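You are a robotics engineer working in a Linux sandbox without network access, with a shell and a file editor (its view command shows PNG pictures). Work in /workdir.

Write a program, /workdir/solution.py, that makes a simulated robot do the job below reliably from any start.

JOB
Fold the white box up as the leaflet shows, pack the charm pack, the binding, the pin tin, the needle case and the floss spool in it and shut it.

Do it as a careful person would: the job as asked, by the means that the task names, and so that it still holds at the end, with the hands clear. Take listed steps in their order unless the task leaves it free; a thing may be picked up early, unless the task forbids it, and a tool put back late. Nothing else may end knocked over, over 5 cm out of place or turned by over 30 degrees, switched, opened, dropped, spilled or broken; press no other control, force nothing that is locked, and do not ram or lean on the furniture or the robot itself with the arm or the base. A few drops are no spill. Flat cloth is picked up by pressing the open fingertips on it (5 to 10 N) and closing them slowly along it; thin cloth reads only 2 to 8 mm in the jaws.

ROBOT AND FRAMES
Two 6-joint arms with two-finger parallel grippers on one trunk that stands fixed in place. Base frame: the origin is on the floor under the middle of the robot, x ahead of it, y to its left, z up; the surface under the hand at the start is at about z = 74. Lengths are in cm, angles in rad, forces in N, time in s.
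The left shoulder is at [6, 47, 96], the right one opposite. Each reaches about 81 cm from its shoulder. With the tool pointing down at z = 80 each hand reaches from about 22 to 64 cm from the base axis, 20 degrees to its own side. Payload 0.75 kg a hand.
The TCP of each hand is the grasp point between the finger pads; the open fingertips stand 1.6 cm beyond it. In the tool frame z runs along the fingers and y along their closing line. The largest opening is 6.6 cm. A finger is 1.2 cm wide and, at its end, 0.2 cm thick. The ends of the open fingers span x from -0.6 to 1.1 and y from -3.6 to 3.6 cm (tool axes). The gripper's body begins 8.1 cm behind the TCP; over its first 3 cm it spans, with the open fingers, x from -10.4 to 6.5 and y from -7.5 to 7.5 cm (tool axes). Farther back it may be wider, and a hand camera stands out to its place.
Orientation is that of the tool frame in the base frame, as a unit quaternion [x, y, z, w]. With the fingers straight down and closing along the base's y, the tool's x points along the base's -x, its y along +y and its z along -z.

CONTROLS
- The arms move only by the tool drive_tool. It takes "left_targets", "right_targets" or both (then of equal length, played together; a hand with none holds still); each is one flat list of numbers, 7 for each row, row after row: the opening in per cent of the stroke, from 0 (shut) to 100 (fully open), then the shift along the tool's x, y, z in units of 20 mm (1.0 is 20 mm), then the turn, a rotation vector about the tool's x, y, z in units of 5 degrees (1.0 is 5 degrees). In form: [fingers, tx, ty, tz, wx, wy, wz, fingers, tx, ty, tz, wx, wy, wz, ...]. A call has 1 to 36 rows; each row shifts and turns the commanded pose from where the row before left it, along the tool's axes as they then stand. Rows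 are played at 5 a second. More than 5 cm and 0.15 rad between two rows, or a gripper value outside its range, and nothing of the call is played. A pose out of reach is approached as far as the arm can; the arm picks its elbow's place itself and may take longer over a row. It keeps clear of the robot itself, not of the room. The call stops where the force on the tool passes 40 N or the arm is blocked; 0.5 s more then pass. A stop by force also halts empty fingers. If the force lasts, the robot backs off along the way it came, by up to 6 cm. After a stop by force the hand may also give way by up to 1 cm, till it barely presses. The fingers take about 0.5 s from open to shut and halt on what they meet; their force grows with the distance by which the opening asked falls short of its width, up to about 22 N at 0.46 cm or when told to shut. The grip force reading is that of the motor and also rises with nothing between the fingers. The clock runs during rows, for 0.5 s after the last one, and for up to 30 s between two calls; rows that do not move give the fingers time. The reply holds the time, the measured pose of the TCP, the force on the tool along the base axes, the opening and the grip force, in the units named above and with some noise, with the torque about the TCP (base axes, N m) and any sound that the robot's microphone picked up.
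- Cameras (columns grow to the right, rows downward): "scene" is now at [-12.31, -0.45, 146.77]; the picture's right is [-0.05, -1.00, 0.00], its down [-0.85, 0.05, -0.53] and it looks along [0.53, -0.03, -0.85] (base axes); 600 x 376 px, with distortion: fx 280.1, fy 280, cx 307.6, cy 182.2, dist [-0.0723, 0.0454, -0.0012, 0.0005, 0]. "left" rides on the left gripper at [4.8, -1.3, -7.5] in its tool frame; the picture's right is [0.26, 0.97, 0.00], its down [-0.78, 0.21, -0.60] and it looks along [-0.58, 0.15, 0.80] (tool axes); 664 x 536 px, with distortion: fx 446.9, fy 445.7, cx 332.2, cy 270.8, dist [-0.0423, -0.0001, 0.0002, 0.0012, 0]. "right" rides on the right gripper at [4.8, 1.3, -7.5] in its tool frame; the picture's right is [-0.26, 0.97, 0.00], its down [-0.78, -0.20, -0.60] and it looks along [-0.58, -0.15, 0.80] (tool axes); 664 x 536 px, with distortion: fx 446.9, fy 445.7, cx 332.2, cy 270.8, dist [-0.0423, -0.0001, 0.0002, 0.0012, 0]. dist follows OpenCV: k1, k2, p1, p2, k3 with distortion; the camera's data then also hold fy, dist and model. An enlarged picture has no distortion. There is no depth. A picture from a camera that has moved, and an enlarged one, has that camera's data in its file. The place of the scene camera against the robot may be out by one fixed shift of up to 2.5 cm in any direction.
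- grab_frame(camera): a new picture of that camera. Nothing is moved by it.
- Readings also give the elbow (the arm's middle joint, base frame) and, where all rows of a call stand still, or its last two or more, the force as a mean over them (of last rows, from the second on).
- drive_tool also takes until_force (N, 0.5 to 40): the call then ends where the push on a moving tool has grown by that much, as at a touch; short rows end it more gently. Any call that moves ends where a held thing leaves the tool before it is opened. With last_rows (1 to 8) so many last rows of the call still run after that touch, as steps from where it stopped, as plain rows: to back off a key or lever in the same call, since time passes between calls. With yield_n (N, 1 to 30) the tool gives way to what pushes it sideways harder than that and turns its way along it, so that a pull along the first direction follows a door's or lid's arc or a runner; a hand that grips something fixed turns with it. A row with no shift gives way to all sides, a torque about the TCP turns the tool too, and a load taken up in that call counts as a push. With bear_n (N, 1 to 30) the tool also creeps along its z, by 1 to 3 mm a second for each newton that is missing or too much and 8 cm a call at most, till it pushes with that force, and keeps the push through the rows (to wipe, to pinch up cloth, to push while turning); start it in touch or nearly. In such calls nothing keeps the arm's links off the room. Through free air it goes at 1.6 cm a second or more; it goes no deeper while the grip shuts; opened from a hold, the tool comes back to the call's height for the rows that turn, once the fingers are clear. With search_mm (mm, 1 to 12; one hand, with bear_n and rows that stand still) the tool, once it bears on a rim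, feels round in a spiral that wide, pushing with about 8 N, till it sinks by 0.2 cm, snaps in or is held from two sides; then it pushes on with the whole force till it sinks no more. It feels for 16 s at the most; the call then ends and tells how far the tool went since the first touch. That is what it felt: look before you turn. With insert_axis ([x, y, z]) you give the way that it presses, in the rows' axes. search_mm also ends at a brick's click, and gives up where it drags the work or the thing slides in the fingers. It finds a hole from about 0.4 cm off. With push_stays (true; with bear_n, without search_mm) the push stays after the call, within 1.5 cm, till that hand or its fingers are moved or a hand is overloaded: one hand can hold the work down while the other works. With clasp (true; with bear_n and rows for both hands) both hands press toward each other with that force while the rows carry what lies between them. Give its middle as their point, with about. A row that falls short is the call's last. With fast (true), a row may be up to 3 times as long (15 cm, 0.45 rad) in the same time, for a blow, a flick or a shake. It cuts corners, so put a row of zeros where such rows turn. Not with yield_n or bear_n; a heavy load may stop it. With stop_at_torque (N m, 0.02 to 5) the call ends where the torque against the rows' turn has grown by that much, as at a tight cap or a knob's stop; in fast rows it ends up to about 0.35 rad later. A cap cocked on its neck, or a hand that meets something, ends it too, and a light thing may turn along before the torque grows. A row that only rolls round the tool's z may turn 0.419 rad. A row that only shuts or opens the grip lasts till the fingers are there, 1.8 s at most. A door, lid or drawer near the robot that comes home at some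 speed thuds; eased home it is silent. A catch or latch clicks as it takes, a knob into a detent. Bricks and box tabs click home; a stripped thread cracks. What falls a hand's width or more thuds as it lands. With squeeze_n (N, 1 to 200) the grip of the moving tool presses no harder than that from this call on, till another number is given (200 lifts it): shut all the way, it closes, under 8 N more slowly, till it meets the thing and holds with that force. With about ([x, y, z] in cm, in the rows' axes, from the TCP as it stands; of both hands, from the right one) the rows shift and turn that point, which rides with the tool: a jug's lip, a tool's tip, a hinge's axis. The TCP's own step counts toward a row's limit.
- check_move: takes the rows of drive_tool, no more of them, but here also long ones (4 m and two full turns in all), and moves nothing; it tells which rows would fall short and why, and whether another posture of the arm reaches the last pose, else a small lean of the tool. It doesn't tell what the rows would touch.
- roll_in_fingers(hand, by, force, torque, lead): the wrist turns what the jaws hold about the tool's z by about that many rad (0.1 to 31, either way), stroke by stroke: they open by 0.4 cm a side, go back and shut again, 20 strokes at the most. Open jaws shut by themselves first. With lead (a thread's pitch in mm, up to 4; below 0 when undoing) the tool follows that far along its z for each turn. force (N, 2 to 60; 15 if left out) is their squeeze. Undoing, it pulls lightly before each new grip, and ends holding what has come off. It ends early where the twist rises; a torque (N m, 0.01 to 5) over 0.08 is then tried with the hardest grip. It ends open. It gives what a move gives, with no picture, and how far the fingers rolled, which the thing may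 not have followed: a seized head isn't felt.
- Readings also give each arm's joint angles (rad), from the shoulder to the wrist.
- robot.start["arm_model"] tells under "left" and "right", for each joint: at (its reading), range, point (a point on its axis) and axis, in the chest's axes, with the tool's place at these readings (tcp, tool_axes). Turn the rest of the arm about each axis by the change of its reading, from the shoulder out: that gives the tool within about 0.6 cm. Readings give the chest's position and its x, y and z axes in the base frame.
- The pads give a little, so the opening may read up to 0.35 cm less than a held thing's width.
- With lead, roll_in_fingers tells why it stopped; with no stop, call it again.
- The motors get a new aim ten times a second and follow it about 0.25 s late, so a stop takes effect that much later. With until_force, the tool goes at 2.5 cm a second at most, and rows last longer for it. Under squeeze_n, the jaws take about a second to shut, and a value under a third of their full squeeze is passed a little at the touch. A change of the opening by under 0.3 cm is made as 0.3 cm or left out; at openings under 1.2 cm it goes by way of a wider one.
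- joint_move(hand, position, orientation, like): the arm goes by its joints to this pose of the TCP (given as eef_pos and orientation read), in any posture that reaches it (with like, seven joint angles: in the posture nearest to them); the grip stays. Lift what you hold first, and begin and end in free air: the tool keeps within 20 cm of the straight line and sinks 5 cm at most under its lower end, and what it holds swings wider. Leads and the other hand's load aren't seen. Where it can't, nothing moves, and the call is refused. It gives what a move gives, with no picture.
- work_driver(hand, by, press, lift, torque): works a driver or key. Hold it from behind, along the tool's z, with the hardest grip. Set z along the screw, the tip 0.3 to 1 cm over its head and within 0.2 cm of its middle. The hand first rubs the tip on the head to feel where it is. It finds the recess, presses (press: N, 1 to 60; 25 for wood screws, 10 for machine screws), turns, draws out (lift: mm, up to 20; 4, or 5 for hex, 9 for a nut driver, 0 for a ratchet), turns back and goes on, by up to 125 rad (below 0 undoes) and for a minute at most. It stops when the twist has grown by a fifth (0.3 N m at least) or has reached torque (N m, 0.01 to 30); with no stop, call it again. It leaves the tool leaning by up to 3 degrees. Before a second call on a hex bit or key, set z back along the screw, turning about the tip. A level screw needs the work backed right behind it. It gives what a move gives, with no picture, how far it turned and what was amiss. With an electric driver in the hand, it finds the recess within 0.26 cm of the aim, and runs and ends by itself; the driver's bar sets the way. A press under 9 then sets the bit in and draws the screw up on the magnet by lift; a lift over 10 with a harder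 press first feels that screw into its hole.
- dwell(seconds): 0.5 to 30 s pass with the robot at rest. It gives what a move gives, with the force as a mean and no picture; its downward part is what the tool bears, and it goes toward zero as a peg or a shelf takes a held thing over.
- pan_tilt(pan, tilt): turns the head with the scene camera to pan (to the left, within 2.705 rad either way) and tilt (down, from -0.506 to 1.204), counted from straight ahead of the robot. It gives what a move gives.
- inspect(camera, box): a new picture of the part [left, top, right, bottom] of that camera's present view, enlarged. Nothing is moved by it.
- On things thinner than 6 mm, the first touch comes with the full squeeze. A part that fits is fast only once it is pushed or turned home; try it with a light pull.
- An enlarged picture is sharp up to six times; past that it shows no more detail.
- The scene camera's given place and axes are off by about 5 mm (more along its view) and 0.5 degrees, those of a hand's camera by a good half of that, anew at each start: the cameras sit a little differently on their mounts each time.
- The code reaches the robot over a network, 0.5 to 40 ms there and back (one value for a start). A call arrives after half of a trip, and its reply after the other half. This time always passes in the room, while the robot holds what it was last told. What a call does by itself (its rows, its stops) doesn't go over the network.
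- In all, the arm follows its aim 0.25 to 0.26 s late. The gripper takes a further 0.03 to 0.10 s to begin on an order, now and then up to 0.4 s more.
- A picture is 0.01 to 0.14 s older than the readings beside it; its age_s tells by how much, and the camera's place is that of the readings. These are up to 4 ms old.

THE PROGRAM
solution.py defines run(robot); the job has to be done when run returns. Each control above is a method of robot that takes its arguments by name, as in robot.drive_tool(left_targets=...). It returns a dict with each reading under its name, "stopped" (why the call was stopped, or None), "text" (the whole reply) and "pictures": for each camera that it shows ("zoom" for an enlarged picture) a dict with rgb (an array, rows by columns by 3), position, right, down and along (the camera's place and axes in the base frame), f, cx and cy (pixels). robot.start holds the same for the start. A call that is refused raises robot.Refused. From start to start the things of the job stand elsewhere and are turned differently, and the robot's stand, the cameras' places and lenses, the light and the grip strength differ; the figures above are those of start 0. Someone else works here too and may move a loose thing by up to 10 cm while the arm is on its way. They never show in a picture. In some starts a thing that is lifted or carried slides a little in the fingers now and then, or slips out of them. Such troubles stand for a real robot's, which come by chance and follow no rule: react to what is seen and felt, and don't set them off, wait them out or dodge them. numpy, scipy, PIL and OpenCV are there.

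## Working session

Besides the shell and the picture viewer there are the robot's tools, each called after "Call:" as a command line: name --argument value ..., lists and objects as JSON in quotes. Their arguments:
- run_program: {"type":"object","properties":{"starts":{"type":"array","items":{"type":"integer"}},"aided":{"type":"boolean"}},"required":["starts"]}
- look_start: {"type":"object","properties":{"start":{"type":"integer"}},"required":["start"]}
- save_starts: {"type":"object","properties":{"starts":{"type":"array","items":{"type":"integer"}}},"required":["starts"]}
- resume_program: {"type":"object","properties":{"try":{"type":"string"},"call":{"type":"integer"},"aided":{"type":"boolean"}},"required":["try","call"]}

Start 0 reads:
t: 0.0
left_eef_pos: [39.65, 20.13, 96.53]
left_orientation: [0.003, 1.0, 0.007, -0.008]
left_contact_force: [0.4, -0.8, 0.1]
left_moment: [0.01, 0.01, 0.03]
left_gripper_width: 6.6
left_finger_force: 0.0
left_joint angles: [0.674, 0.288, 0.0, 1.504, 0.0, 1.37, 0.668]
left_elbow: [17.1, 38.09, 123.09]
right_eef_pos: [27.49, -8.8, 106.27]
right_orientation: [-0.002, 1.0, -0.009, -0.005]
right_contact_force: [0.1, 0.2, 0.7]
right_moment: [0.07, 0.0, 0.01]
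right_gripper_width: 6.6
right_finger_force: 0.1
right_joint angles: [1.058, 0.297, 0.0, 1.166, 0.002, 1.702, 1.052]
right_elbow: [13.09, -34.42, 123.02]
chest position: [0.01, 0.01, 95.99]
chest axes: [[1.0, 0.0, 0.0], [0.0, 1.0, 0.0], [0.0, 0.0, 1.0]]
head pan, tilt: [-0.054, 1.012]
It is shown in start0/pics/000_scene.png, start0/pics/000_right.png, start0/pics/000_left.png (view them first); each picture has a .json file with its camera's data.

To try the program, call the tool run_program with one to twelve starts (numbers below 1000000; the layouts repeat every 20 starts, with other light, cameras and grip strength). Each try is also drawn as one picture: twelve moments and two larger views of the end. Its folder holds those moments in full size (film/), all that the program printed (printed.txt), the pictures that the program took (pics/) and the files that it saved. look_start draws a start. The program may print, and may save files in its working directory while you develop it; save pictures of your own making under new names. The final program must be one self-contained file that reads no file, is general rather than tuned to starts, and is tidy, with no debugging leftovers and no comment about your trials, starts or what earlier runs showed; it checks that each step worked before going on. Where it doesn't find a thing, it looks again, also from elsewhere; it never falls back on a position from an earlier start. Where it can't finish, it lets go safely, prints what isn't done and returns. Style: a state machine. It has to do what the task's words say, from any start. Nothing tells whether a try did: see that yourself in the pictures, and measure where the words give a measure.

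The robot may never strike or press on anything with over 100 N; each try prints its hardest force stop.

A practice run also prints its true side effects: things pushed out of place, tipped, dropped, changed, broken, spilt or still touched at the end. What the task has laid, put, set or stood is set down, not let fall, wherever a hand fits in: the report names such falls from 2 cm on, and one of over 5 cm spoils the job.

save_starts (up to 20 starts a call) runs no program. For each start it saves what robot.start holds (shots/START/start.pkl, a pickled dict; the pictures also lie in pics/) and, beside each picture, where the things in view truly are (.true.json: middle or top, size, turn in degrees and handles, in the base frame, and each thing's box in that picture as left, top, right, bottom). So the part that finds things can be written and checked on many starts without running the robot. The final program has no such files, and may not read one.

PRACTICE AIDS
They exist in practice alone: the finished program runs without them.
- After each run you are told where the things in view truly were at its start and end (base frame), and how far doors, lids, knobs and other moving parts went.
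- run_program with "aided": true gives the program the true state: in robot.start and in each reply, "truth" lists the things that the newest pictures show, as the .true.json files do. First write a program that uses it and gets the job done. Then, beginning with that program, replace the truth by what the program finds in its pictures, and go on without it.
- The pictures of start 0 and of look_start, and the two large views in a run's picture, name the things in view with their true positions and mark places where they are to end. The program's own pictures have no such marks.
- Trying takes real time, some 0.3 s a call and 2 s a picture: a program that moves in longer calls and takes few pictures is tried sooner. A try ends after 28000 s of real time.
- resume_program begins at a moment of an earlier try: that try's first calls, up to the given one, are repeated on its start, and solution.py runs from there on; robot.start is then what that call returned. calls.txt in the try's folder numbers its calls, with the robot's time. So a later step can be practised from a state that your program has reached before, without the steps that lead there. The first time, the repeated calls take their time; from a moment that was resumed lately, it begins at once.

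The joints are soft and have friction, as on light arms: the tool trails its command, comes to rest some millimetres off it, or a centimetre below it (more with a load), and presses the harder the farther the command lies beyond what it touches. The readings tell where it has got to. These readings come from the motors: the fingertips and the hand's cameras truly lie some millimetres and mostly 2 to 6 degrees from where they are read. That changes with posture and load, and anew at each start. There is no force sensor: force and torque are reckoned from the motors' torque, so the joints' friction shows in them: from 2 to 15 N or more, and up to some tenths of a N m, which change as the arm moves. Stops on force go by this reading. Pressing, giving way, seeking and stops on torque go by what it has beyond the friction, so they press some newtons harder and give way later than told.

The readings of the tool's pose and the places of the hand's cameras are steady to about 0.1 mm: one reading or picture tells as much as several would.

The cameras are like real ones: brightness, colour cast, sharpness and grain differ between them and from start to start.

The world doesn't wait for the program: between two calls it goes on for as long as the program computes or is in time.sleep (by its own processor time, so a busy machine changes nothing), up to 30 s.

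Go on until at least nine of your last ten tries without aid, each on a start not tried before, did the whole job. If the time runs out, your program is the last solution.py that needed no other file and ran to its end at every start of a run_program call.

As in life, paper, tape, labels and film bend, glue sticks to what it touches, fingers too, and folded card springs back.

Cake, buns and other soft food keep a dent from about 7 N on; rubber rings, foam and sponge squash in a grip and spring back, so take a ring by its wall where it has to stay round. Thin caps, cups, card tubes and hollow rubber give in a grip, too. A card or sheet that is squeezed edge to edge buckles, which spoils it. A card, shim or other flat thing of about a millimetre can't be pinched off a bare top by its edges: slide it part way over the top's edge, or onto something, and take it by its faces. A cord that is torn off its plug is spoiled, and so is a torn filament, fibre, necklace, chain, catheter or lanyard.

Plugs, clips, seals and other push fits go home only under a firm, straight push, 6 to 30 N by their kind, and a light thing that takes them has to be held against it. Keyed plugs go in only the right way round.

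```bash
cd /workdir; ls -laR . | head -50; cat start0/pics/*.json; nproc; free -g; python3 -c "import numpy, scipy, cv2, PIL; print(numpy.__version__, scipy.__version__, cv2.__version__, PIL.__version__)"; python3 --version
```

```text
.:
total 16
drwxr-xr-x  4 agent agent 4096 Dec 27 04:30 .
drwxr-xr-x 22 root  root  4096 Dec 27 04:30 ..
drwxr-xr-x  2 agent agent 4096 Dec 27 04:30 pics
drwxr-xr-x  3 agent agent 4096 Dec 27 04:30 start0

./pics:
total 8
drwxr-xr-x 2 agent agent 4096 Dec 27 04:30 .
drwxr-xr-x 4 agent agent 4096 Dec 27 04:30 ..

./start0:
total 12
drwxr-xr-x 3 agent agent 4096 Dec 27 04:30 .
drwxr-xr-x 4 agent agent 4096 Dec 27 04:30 ..
drwxr-xr-x 2 agent agent 4096 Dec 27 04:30 pics

./start0/pics:
total 1272
drwxr-xr-x 2 agent agent   4096 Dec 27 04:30 .
drwxr-xr-x 3 agent agent   4096 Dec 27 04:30 ..
-rw-r--r-- 1 agent agent    273 Jan  1  1970 000_left.json
-rw-r--r-- 1 agent agent 487004 Jan  1  1970 000_left.png
-rw-r--r-- 1 agent agent    276 Jan  1  1970 000_right.json
-rw-r--r-- 1 agent agent 428940 Jan  1  1970 000_right.png
-rw-r--r-- 1 agent agent    276 Jan  1  1970 000_scene.json
-rw-r--r-- 1 agent agent 364351 Jan  1  1970 000_scene.png
{"position": [34.93, 18.81, 104.03], "right": [-0.2518, 0.9677, 0.018], "down": [0.786, 0.1936, 0.5871], "along": [0.5646, 0.1619, -0.8093], "f": 446.9, "cx": 332.2, "cy": 270.8, "fy": 445.7, "dist": [-0.0423, -0.0001, 0.0002, 0.0012, 0], "model": "radial", "age_s": 0.042}{"position": [22.75, -7.38, 113.88], "right": [0.2514, 0.9677, -0.0194], "down": [0.7831, -0.1916, 0.5917], "along": [0.5688, -0.164, -0.8059], "f": 446.9, "cx": 332.2, "cy": 270.8, "fy": 445.7, "dist": [-0.0423, -0.0001, 0.0002, 0.0012, 0], "model": "radial", "age_s": 0.051}{"position": [-12.31, -0.45, 146.77], "right": [-0.0543, -0.9985,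 0.0], "down": [-0.8469, 0.046, -0.5297], "along": [0.5289, -0.0287, -0.8482], "f": 280.1, "cx": 307.6, "cy": 182.2, "fy": 280.0, "dist": [-0.0723, 0.0454, -0.0012, 0.0005, 0], "model": "radial", "age_s": 0.052}2
               total        used        free      shared  buff/cache   available
Mem:               3           0           3           0           0           3
Swap:              0           0           0
2.3.5 1.16.1 4.12.0 12.3.0
Python 3.13.15
```

View /workdir/start0/pics/000_scene.png

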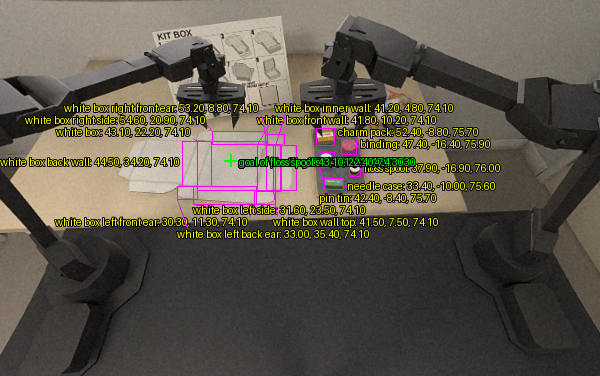

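View /workdir/start0/pics/000_right.png

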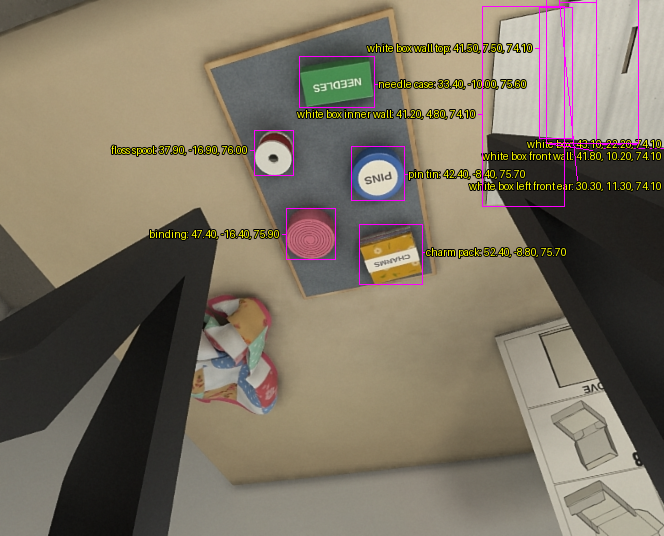

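View /workdir/start0/pics/000_left.png

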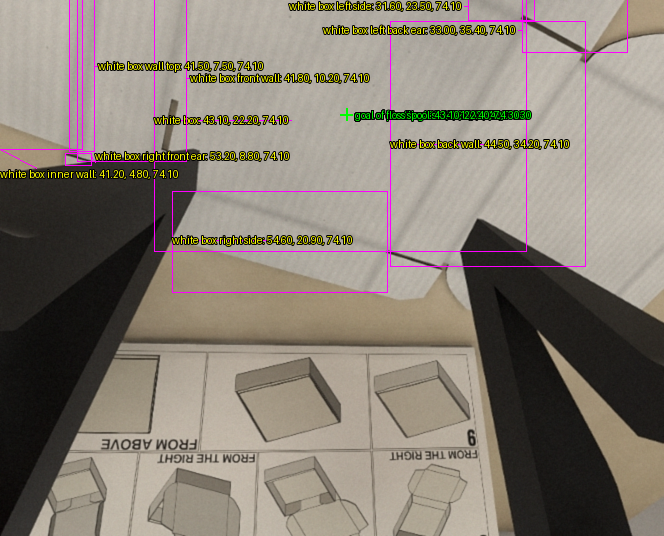

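Call:
save_starts --starts '[0,1,2,3,4,5,6,7,8,9,10,11,12,13,14,15,16,17,18,19]'

```text
shots/0: start.pkl, pics/000_scene.true.json, pics/000_right.true.json, pics/000_left.true.json
shots/1: start.pkl, pics/000_scene.true.json, pics/000_right.true.json, pics/000_left.true.json
shots/2: start.pkl, pics/000_scene.true.json, pics/000_right.true.json, pics/000_left.true.json
shots/3: start.pkl, pics/000_scene.true.json, pics/000_right.true.json, pics/000_left.true.json
shots/4: start.pkl, pics/000_scene.true.json, pics/000_right.true.json, pics/000_left.true.json
shots/5: start.pkl, pics/000_scene.true.json, pics/000_right.true.json, pics/000_left.true.json
shots/6: start.pkl, pics/000_scene.true.json, pics/000_right.true.json, pics/000_left.true.json
shots/7: start.pkl, pics/000_scene.true.json, pics/000_right.true.json, pics/000_left.true.json
shots/8: start.pkl, pics/000_scene.true.json, pics/000_right.true.json, pics/000_left.true.json
shots/9: start.pkl, pics/000_scene.true.json, pics/000_right.true.json, pics/000_left.true.json
shots/10: start.pkl, pics/000_scene.true.json, pics/000_right.true.json, pics/000_left.true.json
shots/11: start.pkl, pics/000_scene.true.json, pics/000_right.true.json, pics/000_left.true.json
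shots/12: start.pkl, pics/000_scene.true.json, pics/000_right.true.json, pics/000_left.true.json
shots/13: start.pkl, pics/000_scene.true.json, pics/000_right.true.json, pics/000_left.true.json
shots/14: start.pkl, pics/000_scene.true.json, pics/000_right.true.json, pics/000_left.true.json
shots/15: start.pkl, pics/000_scene.true.json, pics/000_right.true.json, pics/000_left.true.json
shots/16: start.pkl, pics/000_scene.true.json, pics/000_right.true.json, pics/000_left.true.json
shots/17: start.pkl, pics/000_scene.true.json, pics/000_right.true.json, pics/000_left.true.json
shots/18: start.pkl, pics/000_scene.true.json, pics/000_right.true.json, pics/000_left.true.json
shots/19: start.pkl, pics/000_scene.true.json, pics/000_right.true.json, pics/000_left.true.json
```

```bash
cd /workdir; ls -R shots/0; cat shots/0/pics/000_scene.true.json; python3 -c "
import pickle
d=pickle.load(open('shots/0/start.pkl','rb'))
for k,v in d.items():
    if k!='pictures': print(k, ':', v)
print({k:{a:(b if a!='rgb' else b.shape) for a,b in v.items()} for k,v in d['pictures'].items()})
"
```

```text
shots/0:
pics
start.pkl

shots/0/pics:
000_left.json
000_left.png
000_left.true.json
000_right.json
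000_right.png
000_right.true.json
000_scene.json
000_scene.png
000_scene.true.json
{"time_s": 0.0, "things": [{"name": "white box", "centre": [43.1, 22.2, 74.1], "size": [18.3, 19.3, 0.3], "yaw": -6.0, "tilt": 0, "foot_top_z": [74.0, 74.3], "box": [197, 141, 266, 190]}, {"name": "charm pack", "centre": [52.4, -8.8, 75.7], "size": [5.5, 5.5, 1.8], "yaw": -86.0, "tilt": 0, "foot_top_z": [74.8, 76.6], "box": [316, 128, 334, 145]}, {"name": "white box inside", "top": [43.1, 22.4, 74.3], "size": [15.6, 15.6], "yaw": -6.0}, {"name": "binding", "centre": [47.4, -16.4, 75.9], "size": [5.0, 5.0, 2.2], "yaw": -90.0, "tilt": 0, "foot_top_z": [74.8, 77.0], "box": [341, 139, 356, 154]}, {"name": "pin tin", "centre": [42.4, -8.4, 75.7], "size": [4.9, 4.9, 1.9], "yaw": -90.0, "tilt": 0, "foot_top_z": [74.8, 76.7], "box": [319, 152, 334, 167]}, {"name": "needle case", "centre": [33.4, -10.0, 75.6], "size": [5.6, 2.8, 1.7], "yaw": -96.0, "tilt": 0, "foot_top_z": [74.8, 76.5], "box": [324, 178, 343, 189]}, {"name": "floss spool", "centre": [37.9, -16.9, 76.0], "size": [3.2, 3.0, 2.4], "yaw": -90.0, "tilt": 0, "foot_top_z": [74.8, 77.2], "box": [349, 163, 360, 176]}, {"name": "white box left side", "centre": [31.6, 23.5, 74.1], "moves": "turns", "axis": [0.11, 0.99, 0.0], "pivot": [34.0, 23.2, 74.1], "now": 0.0, "shut_open": [90.0, 0.0], "box": [193, 186, 256, 204]}, {"name": "white box front wall", "centre": [41.8, 10.2, 74.1], "moves": "turns", "axis": [-0.99, 0.11, 0.0], "pivot": [42.0, 12.6, 74.1], "now": -0.0, "shut_open": [90.0, 0.0], "box": [257, 144, 280, 191]}, {"name": "white box wall top", "centre": [41.5, 7.5, 74.1], "moves": "turns", "axis": [-0.99, 0.11, 0.0], "pivot": [41.5, 7.8, 74.1], "now": -0.0, "shut_open": [90.0, 0.0], "box": [273, 145, 281, 190]}, {"name": "white box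 left front ear", "centre": [30.3, 11.3, 74.1], "handles": [[31.0, 9.0, 74.1]], "moves": "turns", "axis": [-0.99, 0.11, 0.0], "pivot": [30.5, 14.2, 74.1], "now": -0.0, "shut_open": [90.0, 0.0], "box": [254, 190, 275, 204]}, {"name": "white box back wall", "centre": [44.5, 34.2, 74.1], "moves": "turns", "axis": [0.99, -0.11, 0.0], "pivot": [44.2, 31.8, 74.1], "now": -0.0, "shut_open": [90.0, 0.0], "box": [182, 141, 211, 186]}, {"name": "white box right side", "centre": [54.6, 20.9, 74.1], "moves": "turns", "axis": [-0.11, -0.99, 0.0], "pivot": [52.2, 21.2, 74.1], "now": 0.0, "shut_open": [90.0, 0.0], "box": [212, 131, 267, 144]}, {"name": "white box inner wall", "centre": [41.2, 4.8, 74.1], "handles": [[41.0, 3.3, 74.1]], "moves": "turns", "axis": [-0.99, 0.11, 0.0], "pivot": [41.4, 7.2, 74.1], "now": 0.0, "shut_open": [90.0, 0.0], "box": [275, 145, 296, 190]}, {"name": "white box left back ear", "centre": [33.0, 35.4, 74.1], "handles": [[34.2, 37.4, 74.1]], "moves": "turns", "axis": [0.99, -0.11, 0.0], "pivot": [32.6, 32.8, 74.1], "now": 0.0, "shut_open": [90.0, 0.0], "box": [177, 186, 197, 199]}, {"name": "white box right front ear", "centre": [53.2, 8.8, 74.1], "handles": [[52.6, 6.5, 74.1]], "moves": "turns", "axis": [-0.99, 0.11, 0.0], "pivot": [53.6, 11.7, 74.1], "now": -0.0, "shut_open": [90.0, 0.0], "box": [265, 134, 284, 145]}]}stopped : None
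text : t: 0.0
left_eef_pos: [39.65, 20.13, 96.53]
left_orientation: [0.003, 1.0, 0.007, -0.008]
left_contact_force: [0.4, -0.8, 0.1]
left_moment: [0.01, 0.01, 0.03]
left_gripper_width: 6.6
left_finger_force: 0.0
left_joint angles: [0.674, 0.288, 0.0, 1.504, 0.0, 1.37, 0.668]
left_elbow: [17.1, 38.09, 123.09]
right_eef_pos: [27.49, -8.8, 106.27]
right_orientation: [-0.002, 1.0, -0.009, -0.005]
right_contact_force: [0.1, 0.2, 0.7]
right_moment: [0.07, 0.0, 0.01]
right_gripper_width: 6.6
right_finger_force: 0.1
right_joint angles: [1.058, 0.297, 0.0, 1.166, 0.002, 1.702, 1.052]
right_elbow: [13.09, -34.42, 123.02]
chest position: [0.01, 0.01, 95.99]
chest axes: [[1.0, 0.0, 0.0], [0.0, 1.0, 0.0], [0.0, 0.0, 1.0]]
head pan, tilt: [-0.054, 1.012]
t : 0.0
left_eef_pos : [39.65, 20.13, 96.53]
left_orientation : [0.003, 1.0, 0.007, -0.008]
left_contact_force : [0.4, -0.8, 0.1]
left_moment : [0.01, 0.01, 0.03]
left_gripper_width : 6.6
left_finger_force : 0.0
left_joint angles : [0.674, 0.288, 0.0, 1.504, 0.0, 1.37, 0.668]
left_elbow : [17.1, 38.09, 123.09]
right_eef_pos : [27.49, -8.8, 106.27]
right_orientation : [-0.002, 1.0, -0.009, -0.005]
right_contact_force : [0.1, 0.2, 0.7]
right_moment : [0.07, 0.0, 0.01]
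right_gripper_width : 6.6
right_finger_force : 0.1
right_joint angles : [1.058, 0.297, 0.0, 1.166, 0.002, 1.702, 1.052]
right_elbow : [13.09, -34.42, 123.02]
chest position : [0.01, 0.01, 95.99]
chest axes : [[1.0, 0.0, 0.0], [0.0, 1.0, 0.0], [0.0, 0.0, 1.0]]
head pan, tilt : [-0.054, 1.012]
arm_model : {'left': {'at': [0.6737, 0.28711, 0.0, 1.505, 0.00017, 1.37078, 0.66811], 'range': [[-3.05433, 3.05433], [-1.81514, 1.22173], [0.0, 0.0], [0.03491, 3.10669], [-3.05433, 3.05433], [-1.8326, 2.19911], [-3.05433, 3.05433]], 'point': [[6.0, 47.0, -4.81], [6.0, 47.0, 0.0], [6.0, 47.0, 0.0], [17.1, 38.13, 27.08], [32.35, 25.96, 22.69], [39.98, 19.87, 20.5], [39.8, 20.01, 10.03]], 'axis': [[0.0, 0.0, -1.0], [0.6239, 0.7815, 0.0], [0.0, 0.0, 0.0], [0.6239, 0.7815, 0.0], [-0.7624, 0.6087, 0.2195], [0.6239, 0.7815, -0.0001], [0.0168, -0.0133, 0.9998]], 'slides': [False, False, False, False, False, False, False], 'tcp': [39.65, 20.14, 0.53], 'tool_axes': [[-0.9999, 0.0047, 0.0161], [0.0049, 0.9999, 0.0132], [-0.016, 0.0133, -0.9998]]}, 'right': {'at': [1.05784, 0.29601, 0.0, 1.16518, 0.0014, 1.70205, 1.05296], 'range': [[-3.05433, 3.05433], [-1.81514, 1.22173], [0.0, 0.0], [0.03491, 3.10669], [-3.05433, 3.05433], [-1.8326, 2.19911], [-3.05433, 3.05433]], 'point': [[6.0, -47.0, -4.8], [6.0, -47.0, 0.0], [6.0, -47.0, 0.0], [13.09, -34.41, 26.96], [22.84, -17.09, 29.15], [27.72, -8.43, 30.24], [27.6, -8.62, 19.77]], 'axis': [[0.0, 0.0, 1.0], [-0.8713, 0.4907, 0.0], [0.0, 0.0, 0.0], [-0.8713, 0.4907, 0.0], [0.4877, 0.8661, 0.1094], [-0.8714, 0.4906, 0.0013], [-0.0118, -0.0182, -0.9998]], 'slides': [False, False, False, False, False, False, False], 'tcp': [27.49, -8.79, 10.27], 'tool_axes': [[-0.9999, -0.0041, 0.0111], [-0.0043, 0.9998, -0.0182], [-0.011, -0.0182, -0.9998]]}}
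{'scene': {'position': array([-12.31,  -0.45, 146.77]), 'right': array([-0.0543, -0.9985,  0.    ]), 'down': array([-0.8469,  0.046 , -0.5297]), 'along': array([ 0.5289, -0.0287, -0.8482]), 'f': 280.1, 'cx': 307.6, 'cy': 182.2, 'fy': 280.0, 'dist': array([-0.0723,  0.0454, -0.0012,  0.0005,  0.    ]), 'model': 'radial', 'age_s': 0.052, 'rgb': (376, 600, 3)}, 'right': {'position': array([ 22.75,  -7.38, 113.88]), 'right': array([ 0.2514,  0.9677, -0.0194]), 'down': array([ 0.7831, -0.1916,  0.5917]), 'along': array([ 0.5688, -0.164 , -0.8059]), 'f': 446.9, 'cx': 332.2, 'cy': 270.8, 'fy': 445.7, 'dist': array([-0.0423, -0.0001,  0.0002,  0.0012,  0.    ]), 'model': 'radial', 'age_s': 0.051, 'rgb': (536, 664, 3)}, 'left': {'position': array([ 34.93,  18.81, 104.03]), 'right': array([-0.2518,  0.9677,  0.018 ]), 'down': array([0.786 , 0.1936, 0.5871]), 'along': array([ 0.5646,  0.1619, -0.8093]), 'f': 446.9, 'cx': 332.2, 'cy': 270.8, 'fy': 445.7, 'dist': array([-0.0423, -0.0001,  0.0002,  0.0012,  0.    ]), 'model': 'radial', 'age_s': 0.042, 'rgb': (536, 664, 3)}}
```

```bash
cd /workdir; mkdir -p v; python3 -c "
from PIL import Image
import json
for part in range(2):
    W=Image.new('RGB',(1800,376*4))
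    for i in range(12):
        s=part*12+i
        if s>=20: break
        W.paste(Image.open(f'shots/{s}/pics/000_scene.png'),((i%3)*600,(i//3)*376))
    W.save(f'v/all{part}.png')
for s in range(20):
    T={}
    for c in ['scene','left','right']:
        for t in json.load(open(f'shots/{s}/pics/000_{c}.true.json'))['things']: T[t['name']]=t
    print(s, [(k,v.get('centre'),v.get('size'),v.get('yaw')) for k,v in T.items() if 'moves' not in v and 'inside' not in k])
"
```

```text
0 [('white box', [43.1, 22.2, 74.1], [18.3, 19.3, 0.3], -6.0), ('charm pack', [52.4, -8.8, 75.7], [5.5, 5.5, 1.8], -86.0), ('binding', [47.4, -16.4, 75.9], [5.0, 5.0, 2.2], -90.0), ('pin tin', [42.4, -8.4, 75.7], [4.9, 4.9, 1.9], -90.0), ('needle case', [33.4, -10.0, 75.6], [5.6, 2.8, 1.7], -96.0), ('floss spool', [37.9, -16.9, 76.0], [3.2, 3.0, 2.4], -90.0)]
1 [('white box', [42.2, 22.7, 74.1], [18.3, 19.3, 0.3], -7.0), ('charm pack', [52.3, -8.2, 75.7], [5.5, 5.5, 1.8], -91.0), ('binding', [46.7, -15.3, 75.9], [5.0, 5.0, 2.2], -95.0), ('pin tin', [42.4, -6.9, 75.7], [4.9, 4.9, 1.9], -95.0), ('needle case', [33.3, -7.7, 75.6], [5.6, 2.8, 1.7], -101.0), ('floss spool', [37.2, -15.0, 76.0], [3.2, 3.0, 2.4], -95.0), ('kit box parts board', [43.0, -11.0, 74.4], [16.0, 28.0, 0.8], -95.0)]
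2 [('white box', [42.6, 18.3, 74.1], [18.3, 19.3, 0.3], -7.0), ('charm pack', [53.4, -6.6, 75.7], [5.5, 5.5, 1.8], -77.0), ('binding', [49.6, -14.8, 75.9], [5.0, 5.0, 2.2], -81.0), ('pin tin', [43.4, -7.6, 75.7], [4.9, 4.9, 1.9], -81.0), ('needle case', [34.8, -10.4, 75.6], [5.6, 2.8, 1.7], -87.0), ('floss spool', [40.3, -16.7, 76.0], [3.2, 3.0, 2.4], -81.0), ('kit box parts board', [45.0, -11.4, 74.4], [16.0, 28.0, 0.8], -81.0)]
3 [('white box', [41.9, 22.9, 74.1], [18.3, 19.3, 0.3], 24.0), ('charm pack', [52.8, -8.3, 75.7], [5.5, 5.5, 1.8], -83.0), ('binding', [48.2, -16.0, 75.9], [5.0, 5.0, 2.2], -87.0), ('pin tin', [42.8, -8.3, 75.7], [4.9, 4.9, 1.9], -87.0), ('needle case', [33.9, -10.2, 75.6], [5.6, 2.8, 1.7], -93.0), ('floss spool', [38.7, -17.0, 76.0], [3.2, 3.0, 2.4], -87.0), ('kit box parts board', [44.0, -12.2, 74.4], [16.0, 28.0, 0.8], -87.0)]
4 [('white box', [43.8, 21.2, 74.1], [18.3, 19.3, 0.3], 20.0), ('charm pack', [50.6, -9.0, 75.7], [5.5, 5.5, 1.8], -86.0), ('binding', [45.6, -16.5, 75.9], [5.0, 5.0, 2.2], -90.0), ('pin tin', [40.6, -8.5, 75.7], [4.9, 4.9, 1.9], -90.0), ('needle case', [31.6, -10.0, 75.6], [5.6, 2.8, 1.7], -96.0), ('floss spool', [36.1, -17.0, 76.0], [3.2, 3.0, 2.4], -90.0), ('kit box parts board', [41.6, -12.5, 74.4], [16.0, 28.0, 0.8], -90.0)]
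5 [('white box', [41.9, 21.8, 74.1], [18.3, 19.3, 0.3], 20.0), ('charm pack', [52.1, -7.3, 75.7], [5.5, 5.5, 1.8], -86.0), ('binding', [47.1, -14.8, 75.9], [5.0, 5.0, 2.2], -90.0), ('pin tin', [42.1, -6.8, 75.7], [4.9, 4.9, 1.9], -90.0), ('needle case', [33.1, -8.3, 75.6], [5.6, 2.8, 1.7], -96.0), ('floss spool', [37.6, -15.3, 76.0], [3.2, 3.0, 2.4], -90.0), ('kit box parts board', [43.1, -10.8, 74.4], [16.0, 28.0, 0.8], -90.0)]
6 [('white box', [44.7, 20.9, 74.1], [18.3, 19.3, 0.3], 0.0), ('charm pack', [51.7, -8.0, 75.7], [5.5, 5.5, 1.8], -86.0), ('binding', [46.6, -15.5, 75.9], [5.0, 5.0, 2.2], -90.0), ('pin tin', [41.7, -7.5, 75.7], [4.9, 4.9, 1.9], -90.0), ('needle case', [32.7, -8.9, 75.6], [5.6, 2.8, 1.7], -96.0), ('floss spool', [37.1, -16.0, 76.0], [3.2, 3.0, 2.4], -90.0), ('kit box parts board', [42.6, -11.5, 74.4], [16.0, 28.0, 0.8], -90.0), ('doll quilt', [64.1, -33.2, 75.9], None, None)]
7 [('white box', [43.0, 21.7, 74.1], [18.3, 19.3, 0.3], 7.0), ('charm pack', [52.0, -8.3, 75.7], [5.5, 5.5, 1.8], -85.0), ('binding', [47.2, -15.9, 75.9], [5.0, 5.0, 2.2], -89.0), ('pin tin', [42.0, -8.0, 75.7], [4.9, 4.9, 1.9], -89.0), ('needle case', [33.1, -9.7, 75.6], [5.6, 2.8, 1.7], -95.0), ('floss spool', [37.7, -16.6, 76.0], [3.2, 3.0, 2.4], -89.0), ('kit box parts board', [43.1, -12.0, 74.4], [16.0, 28.0, 0.8], -89.0)]
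8 [('white box', [45.5, 19.2, 74.1], [18.3, 19.3, 0.3], -12.0), ('charm pack', [51.7, -8.6, 75.7], [5.5, 5.5, 1.8], -84.0), ('binding', [46.9, -16.3, 75.9], [5.0, 5.0, 2.2], -88.0), ('pin tin', [41.6, -8.5, 75.7], [4.9, 4.9, 1.9], -88.0), ('needle case', [32.7, -10.3, 75.6], [5.6, 2.8, 1.7], -94.0), ('floss spool', [37.4, -17.1, 76.0], [3.2, 3.0, 2.4], -88.0), ('kit box parts board', [42.8, -12.4, 74.4], [16.0, 28.0, 0.8], -88.0)]
9 [('white box', [42.2, 22.7, 74.1], [18.3, 19.3, 0.3], 17.0), ('charm pack', [51.5, -7.5, 75.7], [5.5, 5.5, 1.8], -81.0), ('binding', [47.1, -15.4, 75.9], [5.0, 5.0, 2.2], -85.0), ('pin tin', [41.5, -7.8, 75.7], [4.9, 4.9, 1.9], -85.0), ('needle case', [32.6, -10.1, 75.6], [5.6, 2.8, 1.7], -91.0), ('floss spool', [37.7, -16.7, 76.0], [3.2, 3.0, 2.4], -85.0), ('kit box parts board', [42.8, -11.7, 74.4], [16.0, 28.0, 0.8], -85.0)]
10 [('white box', [46.5, 22.2, 74.1], [18.3, 19.3, 0.3], -7.0), ('charm pack', [51.5, -9.4, 75.7], [5.5, 5.5, 1.8], -91.0), ('binding', [45.8, -16.4, 75.9], [5.0, 5.0, 2.2], -95.0), ('pin tin', [41.6, -8.0, 75.7], [4.9, 4.9, 1.9], -95.0), ('needle case', [32.5, -8.7, 75.6], [5.6, 2.8, 1.7], -101.0), ('floss spool', [36.3, -16.1, 76.0], [3.2, 3.0, 2.4], -95.0), ('kit box parts board', [42.2, -12.1, 74.4], [16.0, 28.0, 0.8], -95.0)]
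11 [('white box', [44.2, 22.6, 74.1], [18.3, 19.3, 0.3], 12.0), ('charm pack', [53.2, -7.3, 75.7], [5.5, 5.5, 1.8], -79.0), ('binding', [49.1, -15.3, 75.9], [5.0, 5.0, 2.2], -83.0), ('pin tin', [43.2, -8.0, 75.7], [4.9, 4.9, 1.9], -83.0), ('needle case', [34.4, -10.5, 75.6], [5.6, 2.8, 1.7], -89.0), ('floss spool', [39.7, -16.9, 76.0], [3.2, 3.0, 2.4], -83.0), ('kit box parts board', [44.6, -11.8, 74.4], [16.0, 28.0, 0.8], -83.0)]
12 [('white box', [42.2, 21.7, 74.1], [18.3, 19.3, 0.3], 14.0), ('charm pack', [52.3, -6.8, 75.7], [5.5, 5.5, 1.8], -77.0), ('binding', [48.5, -15.0, 75.9], [5.0, 5.0, 2.2], -81.0), ('pin tin', [42.4, -7.8, 75.7], [4.9, 4.9, 1.9], -81.0), ('needle case', [33.7, -10.7, 75.6], [5.6, 2.8, 1.7], -87.0), ('floss spool', [39.2, -16.9, 76.0], [3.2, 3.0, 2.4], -81.0)]
13 [('white box', [41.8, 20.5, 74.1], [18.3, 19.3, 0.3], -9.0), ('charm pack', [50.6, -9.0, 75.7], [5.5, 5.5, 1.8], -86.0), ('binding', [45.6, -16.5, 75.9], [5.0, 5.0, 2.2], -90.0), ('pin tin', [40.6, -8.5, 75.7], [4.9, 4.9, 1.9], -90.0), ('needle case', [31.6, -10.0, 75.6], [5.6, 2.8, 1.7], -96.0), ('floss spool', [36.1, -17.0, 76.0], [3.2, 3.0, 2.4], -90.0), ('kit box parts board', [41.6, -12.5, 74.4], [16.0, 28.0, 0.8], -90.0)]
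14 [('white box', [45.5, 19.2, 74.1], [18.3, 19.3, 0.3], -7.0), ('charm pack', [49.1, -9.4, 75.7], [5.5, 5.5, 1.8], -90.0), ('binding', [43.5, -16.5, 75.9], [5.0, 5.0, 2.2], -94.0), ('pin tin', [39.1, -8.2, 75.7], [4.9, 4.9, 1.9], -94.0), ('needle case', [30.0, -9.0, 75.6], [5.6, 2.8, 1.7], -100.0), ('floss spool', [34.0, -16.3, 76.0], [3.2, 3.0, 2.4], -94.0), ('kit box parts board', [39.8, -12.2, 74.4], [16.0, 28.0, 0.8], -94.0)]
15 [('white box', [42.1, 21.2, 74.1], [18.3, 19.3, 0.3], 12.0), ('charm pack', [51.4, -8.2, 75.7], [5.5, 5.5, 1.8], -81.0), ('binding', [47.1, -16.0, 75.9], [5.0, 5.0, 2.2], -85.0), ('pin tin', [41.4, -8.5, 75.7], [4.9, 4.9, 1.9], -85.0), ('needle case', [32.6, -10.7, 75.6], [5.6, 2.8, 1.7], -91.0), ('floss spool', [37.6, -17.3, 76.0], [3.2, 3.0, 2.4], -85.0), ('kit box parts board', [42.8, -12.4, 74.4], [16.0, 28.0, 0.8], -85.0), ('doll quilt', [64.1, -33.2, 75.9], None, None)]
16 [('white box', [41.7, 22.3, 74.1], [18.3, 19.3, 0.3], 0.0), ('charm pack', [50.6, -9.0, 75.7], [5.5, 5.5, 1.8], -86.0), ('binding', [45.6, -16.5, 75.9], [5.0, 5.0, 2.2], -90.0), ('pin tin', [40.6, -8.5, 75.7], [4.9, 4.9, 1.9], -90.0), ('needle case', [31.6, -10.0, 75.6], [5.6, 2.8, 1.7], -96.0), ('floss spool', [36.1, -17.0, 76.0], [3.2, 3.0, 2.4], -90.0), ('kit box parts board', [41.6, -12.5, 74.4], [16.0, 28.0, 0.8], -90.0)]
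17 [('white box', [44.8, 18.5, 74.1], [18.3, 19.3, 0.3], 5.0), ('charm pack', [50.8, -8.2, 75.7], [5.5, 5.5, 1.8], -84.0), ('binding', [46.1, -15.9, 75.9], [5.0, 5.0, 2.2], -88.0), ('pin tin', [40.8, -8.0, 75.7], [4.9, 4.9, 1.9], -88.0), ('needle case', [31.9, -9.8, 75.6], [5.6, 2.8, 1.7], -94.0), ('floss spool', [36.6, -16.7, 76.0], [3.2, 3.0, 2.4], -88.0), ('kit box parts board', [41.9, -12.0, 74.4], [16.0, 28.0, 0.8], -88.0)]
18 [('white box', [41.8, 19.7, 74.1], [18.3, 19.3, 0.3], -11.0), ('charm pack', [51.0, -8.5, 75.7], [5.5, 5.5, 1.8], -86.0), ('binding', [46.0, -16.0, 75.9], [5.0, 5.0, 2.2], -90.0), ('pin tin', [41.0, -8.0, 75.7], [4.9, 4.9, 1.9], -90.0), ('needle case', [32.0, -9.5, 75.6], [5.6, 2.8, 1.7], -96.0), ('floss spool', [36.5, -16.5, 76.0], [3.2, 3.0, 2.4], -90.0), ('kit box parts board', [42.0, -12.0, 74.4], [16.0, 28.0, 0.8], -90.0)]
19 [('white box', [42.2, 18.9, 74.1], [18.3, 19.3, 0.3], 16.0), ('charm pack', [52.4, -9.8, 75.7], [5.5, 5.5, 1.8], -91.0), ('binding', [46.8, -16.8, 75.9], [5.0, 5.0, 2.2], -95.0), ('pin tin', [42.5, -8.4, 75.7], [4.9, 4.9, 1.9], -95.0), ('needle case', [33.4, -9.0, 75.6], [5.6, 2.8, 1.7], -101.0), ('floss spool', [37.3, -16.4, 76.0], [3.2, 3.0, 2.4], -95.0), ('kit box parts board', [43.2, -12.4, 74.4], [16.0, 28.0, 0.8], -95.0)]
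```

View /workdir/v/all0.png

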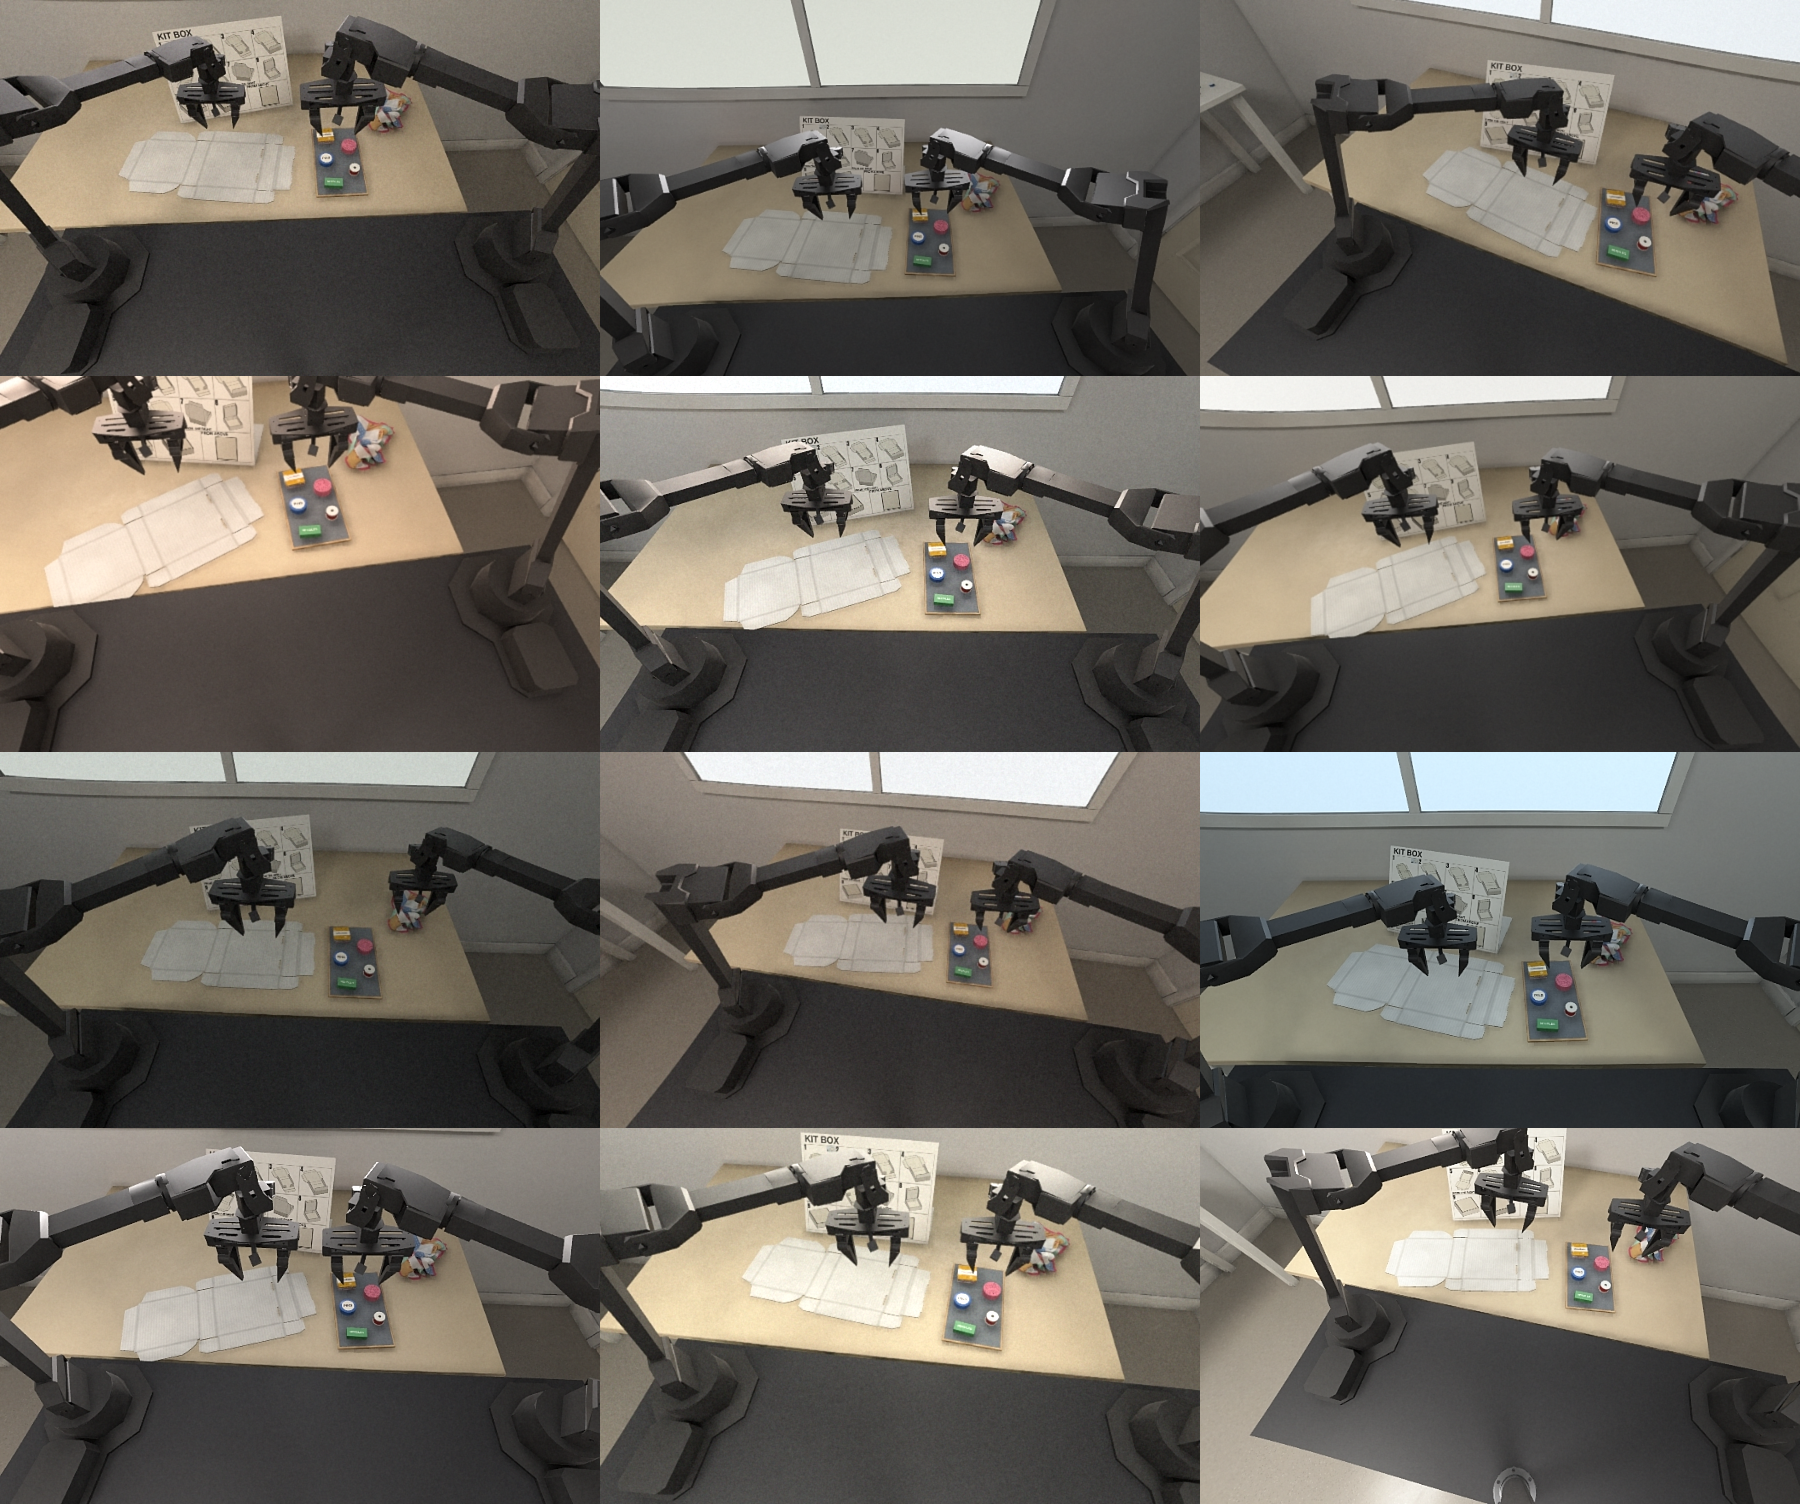

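View /workdir/v/all1.png

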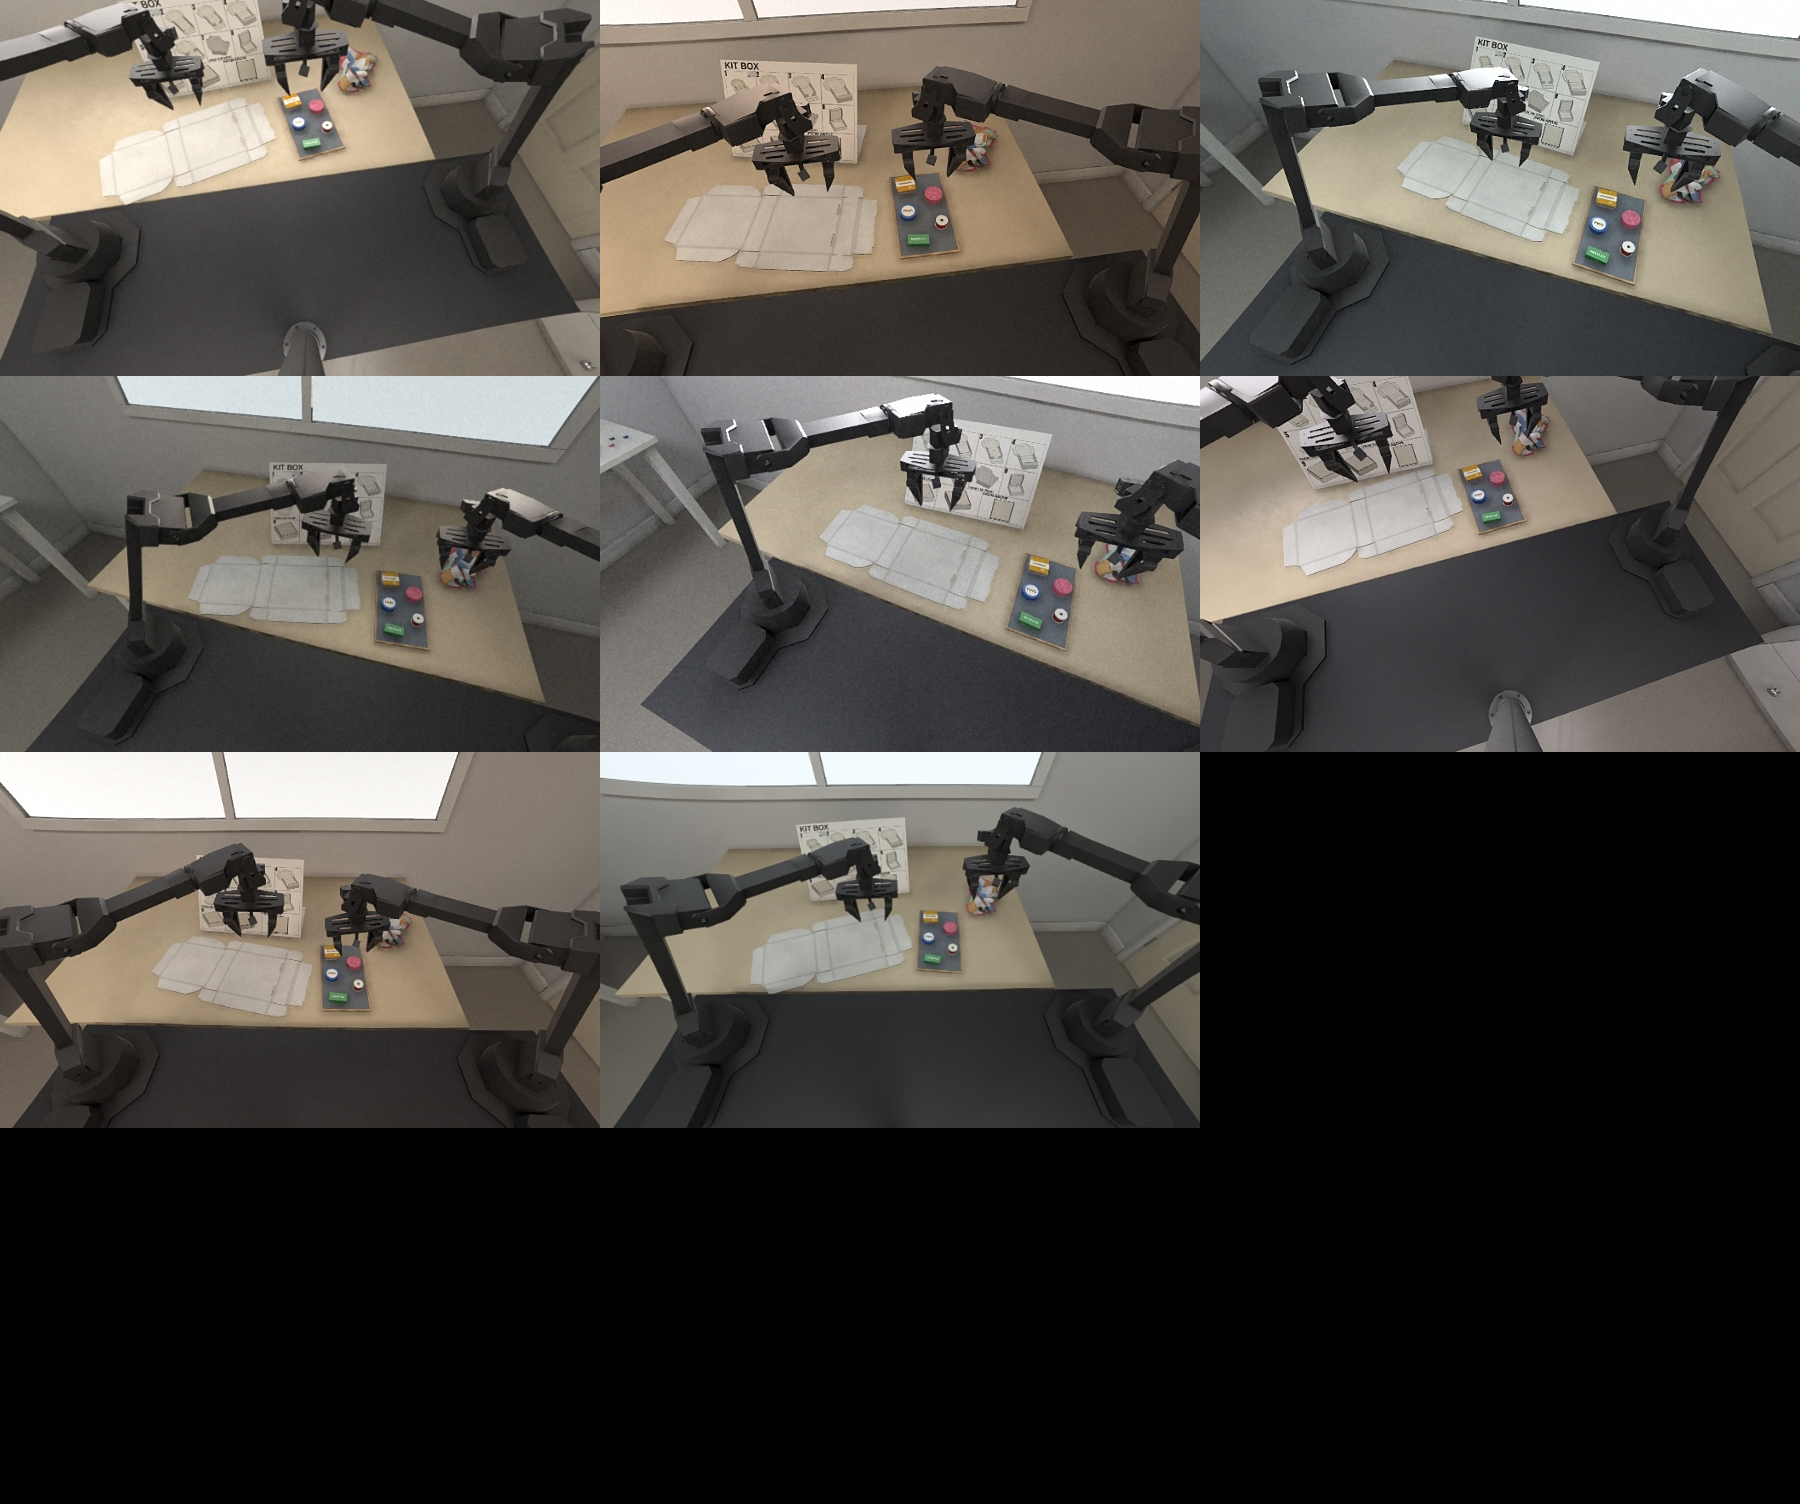

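```bash
cd /workdir; cat > solution.py <<'EOF'
import numpy as np, pickle, json
from scipy.spatial.transform import Rotation as Rot
from PIL import Image

DOWN = np.array([[-1,0,0],[0,1,0],[0,0,-1.]])
class A:
    def __init__(s, robot):
        s.r = robot; s.last = robot.start
        s.cmd = {h:(np.array(robot.start[h+'_eef_pos'],float), Rot.from_quat(robot.start[h+'_orientation']).as_matrix()) for h in ('left','right')}
    def rows(s,h,p,R,g,step=3.0):
        p0,R0 = s.cmd[h]
        rv = Rot.from_matrix(R0.T@R).as_rotvec()
        n = int(max(1,np.ceil(np.linalg.norm(p-p0)/step),np.ceil(np.linalg.norm(rv)/0.12)))
        out=[]; Rc=R0
        for i in range(n):
            out += [g]+list(Rc.T@(p-p0)/n/2)+list(np.degrees(rv/n)/5)
            Rc = Rc@Rot.from_rotvec(rv/n).as_matrix()
        s.cmd[h]=(p,R)
        return [float(x) for x in out]
    def go(s,h,p,R=DOWN,g=100):
        r = s.r.drive_tool(**{h+'_targets':s.rows(h,np.array(p,float),R,g)})
        print('GO',h,p); print(r['text']); print(list(r.keys()), list(r.get('pictures',{}).keys()))
        s.last=r
        return r
def run(robot):
    a=A(robot)
    print(robot.start.get('truth'))
    a.go('left',[25,62,105])
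    a.go('right',[25,-35,105])
    r=robot.grab_frame(camera='scene'); print(r['text']); print(r.get('truth'))
    r=robot.inspect(camera='scene',box=[145,10,305,130]); print(r['text']); print({k:(v if k!='rgb' else v.shape) for k,v in r['pictures']['zoom'].items()})
    r=robot.inspect(camera='scene',box=[110,110,310,220])
    r=robot.inspect(camera='scene',box=[230,120,310,210])
    r=robot.inspect(camera='scene',box=[110,120,210,210])
    # camera looking at the leaflet
    Rl = Rot.from_euler('y',-25,degrees=True).as_matrix()@DOWN
    a.go('left',[35,22,105],Rl)
    r=robot.grab_frame(camera='left')
    r=robot.inspect(camera='left',box=[0,0,664,536])
    a.go('left',[32,22,110],DOWN)
    r=robot.grab_frame(camera='left')
    r=robot.grab_frame(camera='scene')
EOF
```

```text
(no output)
```

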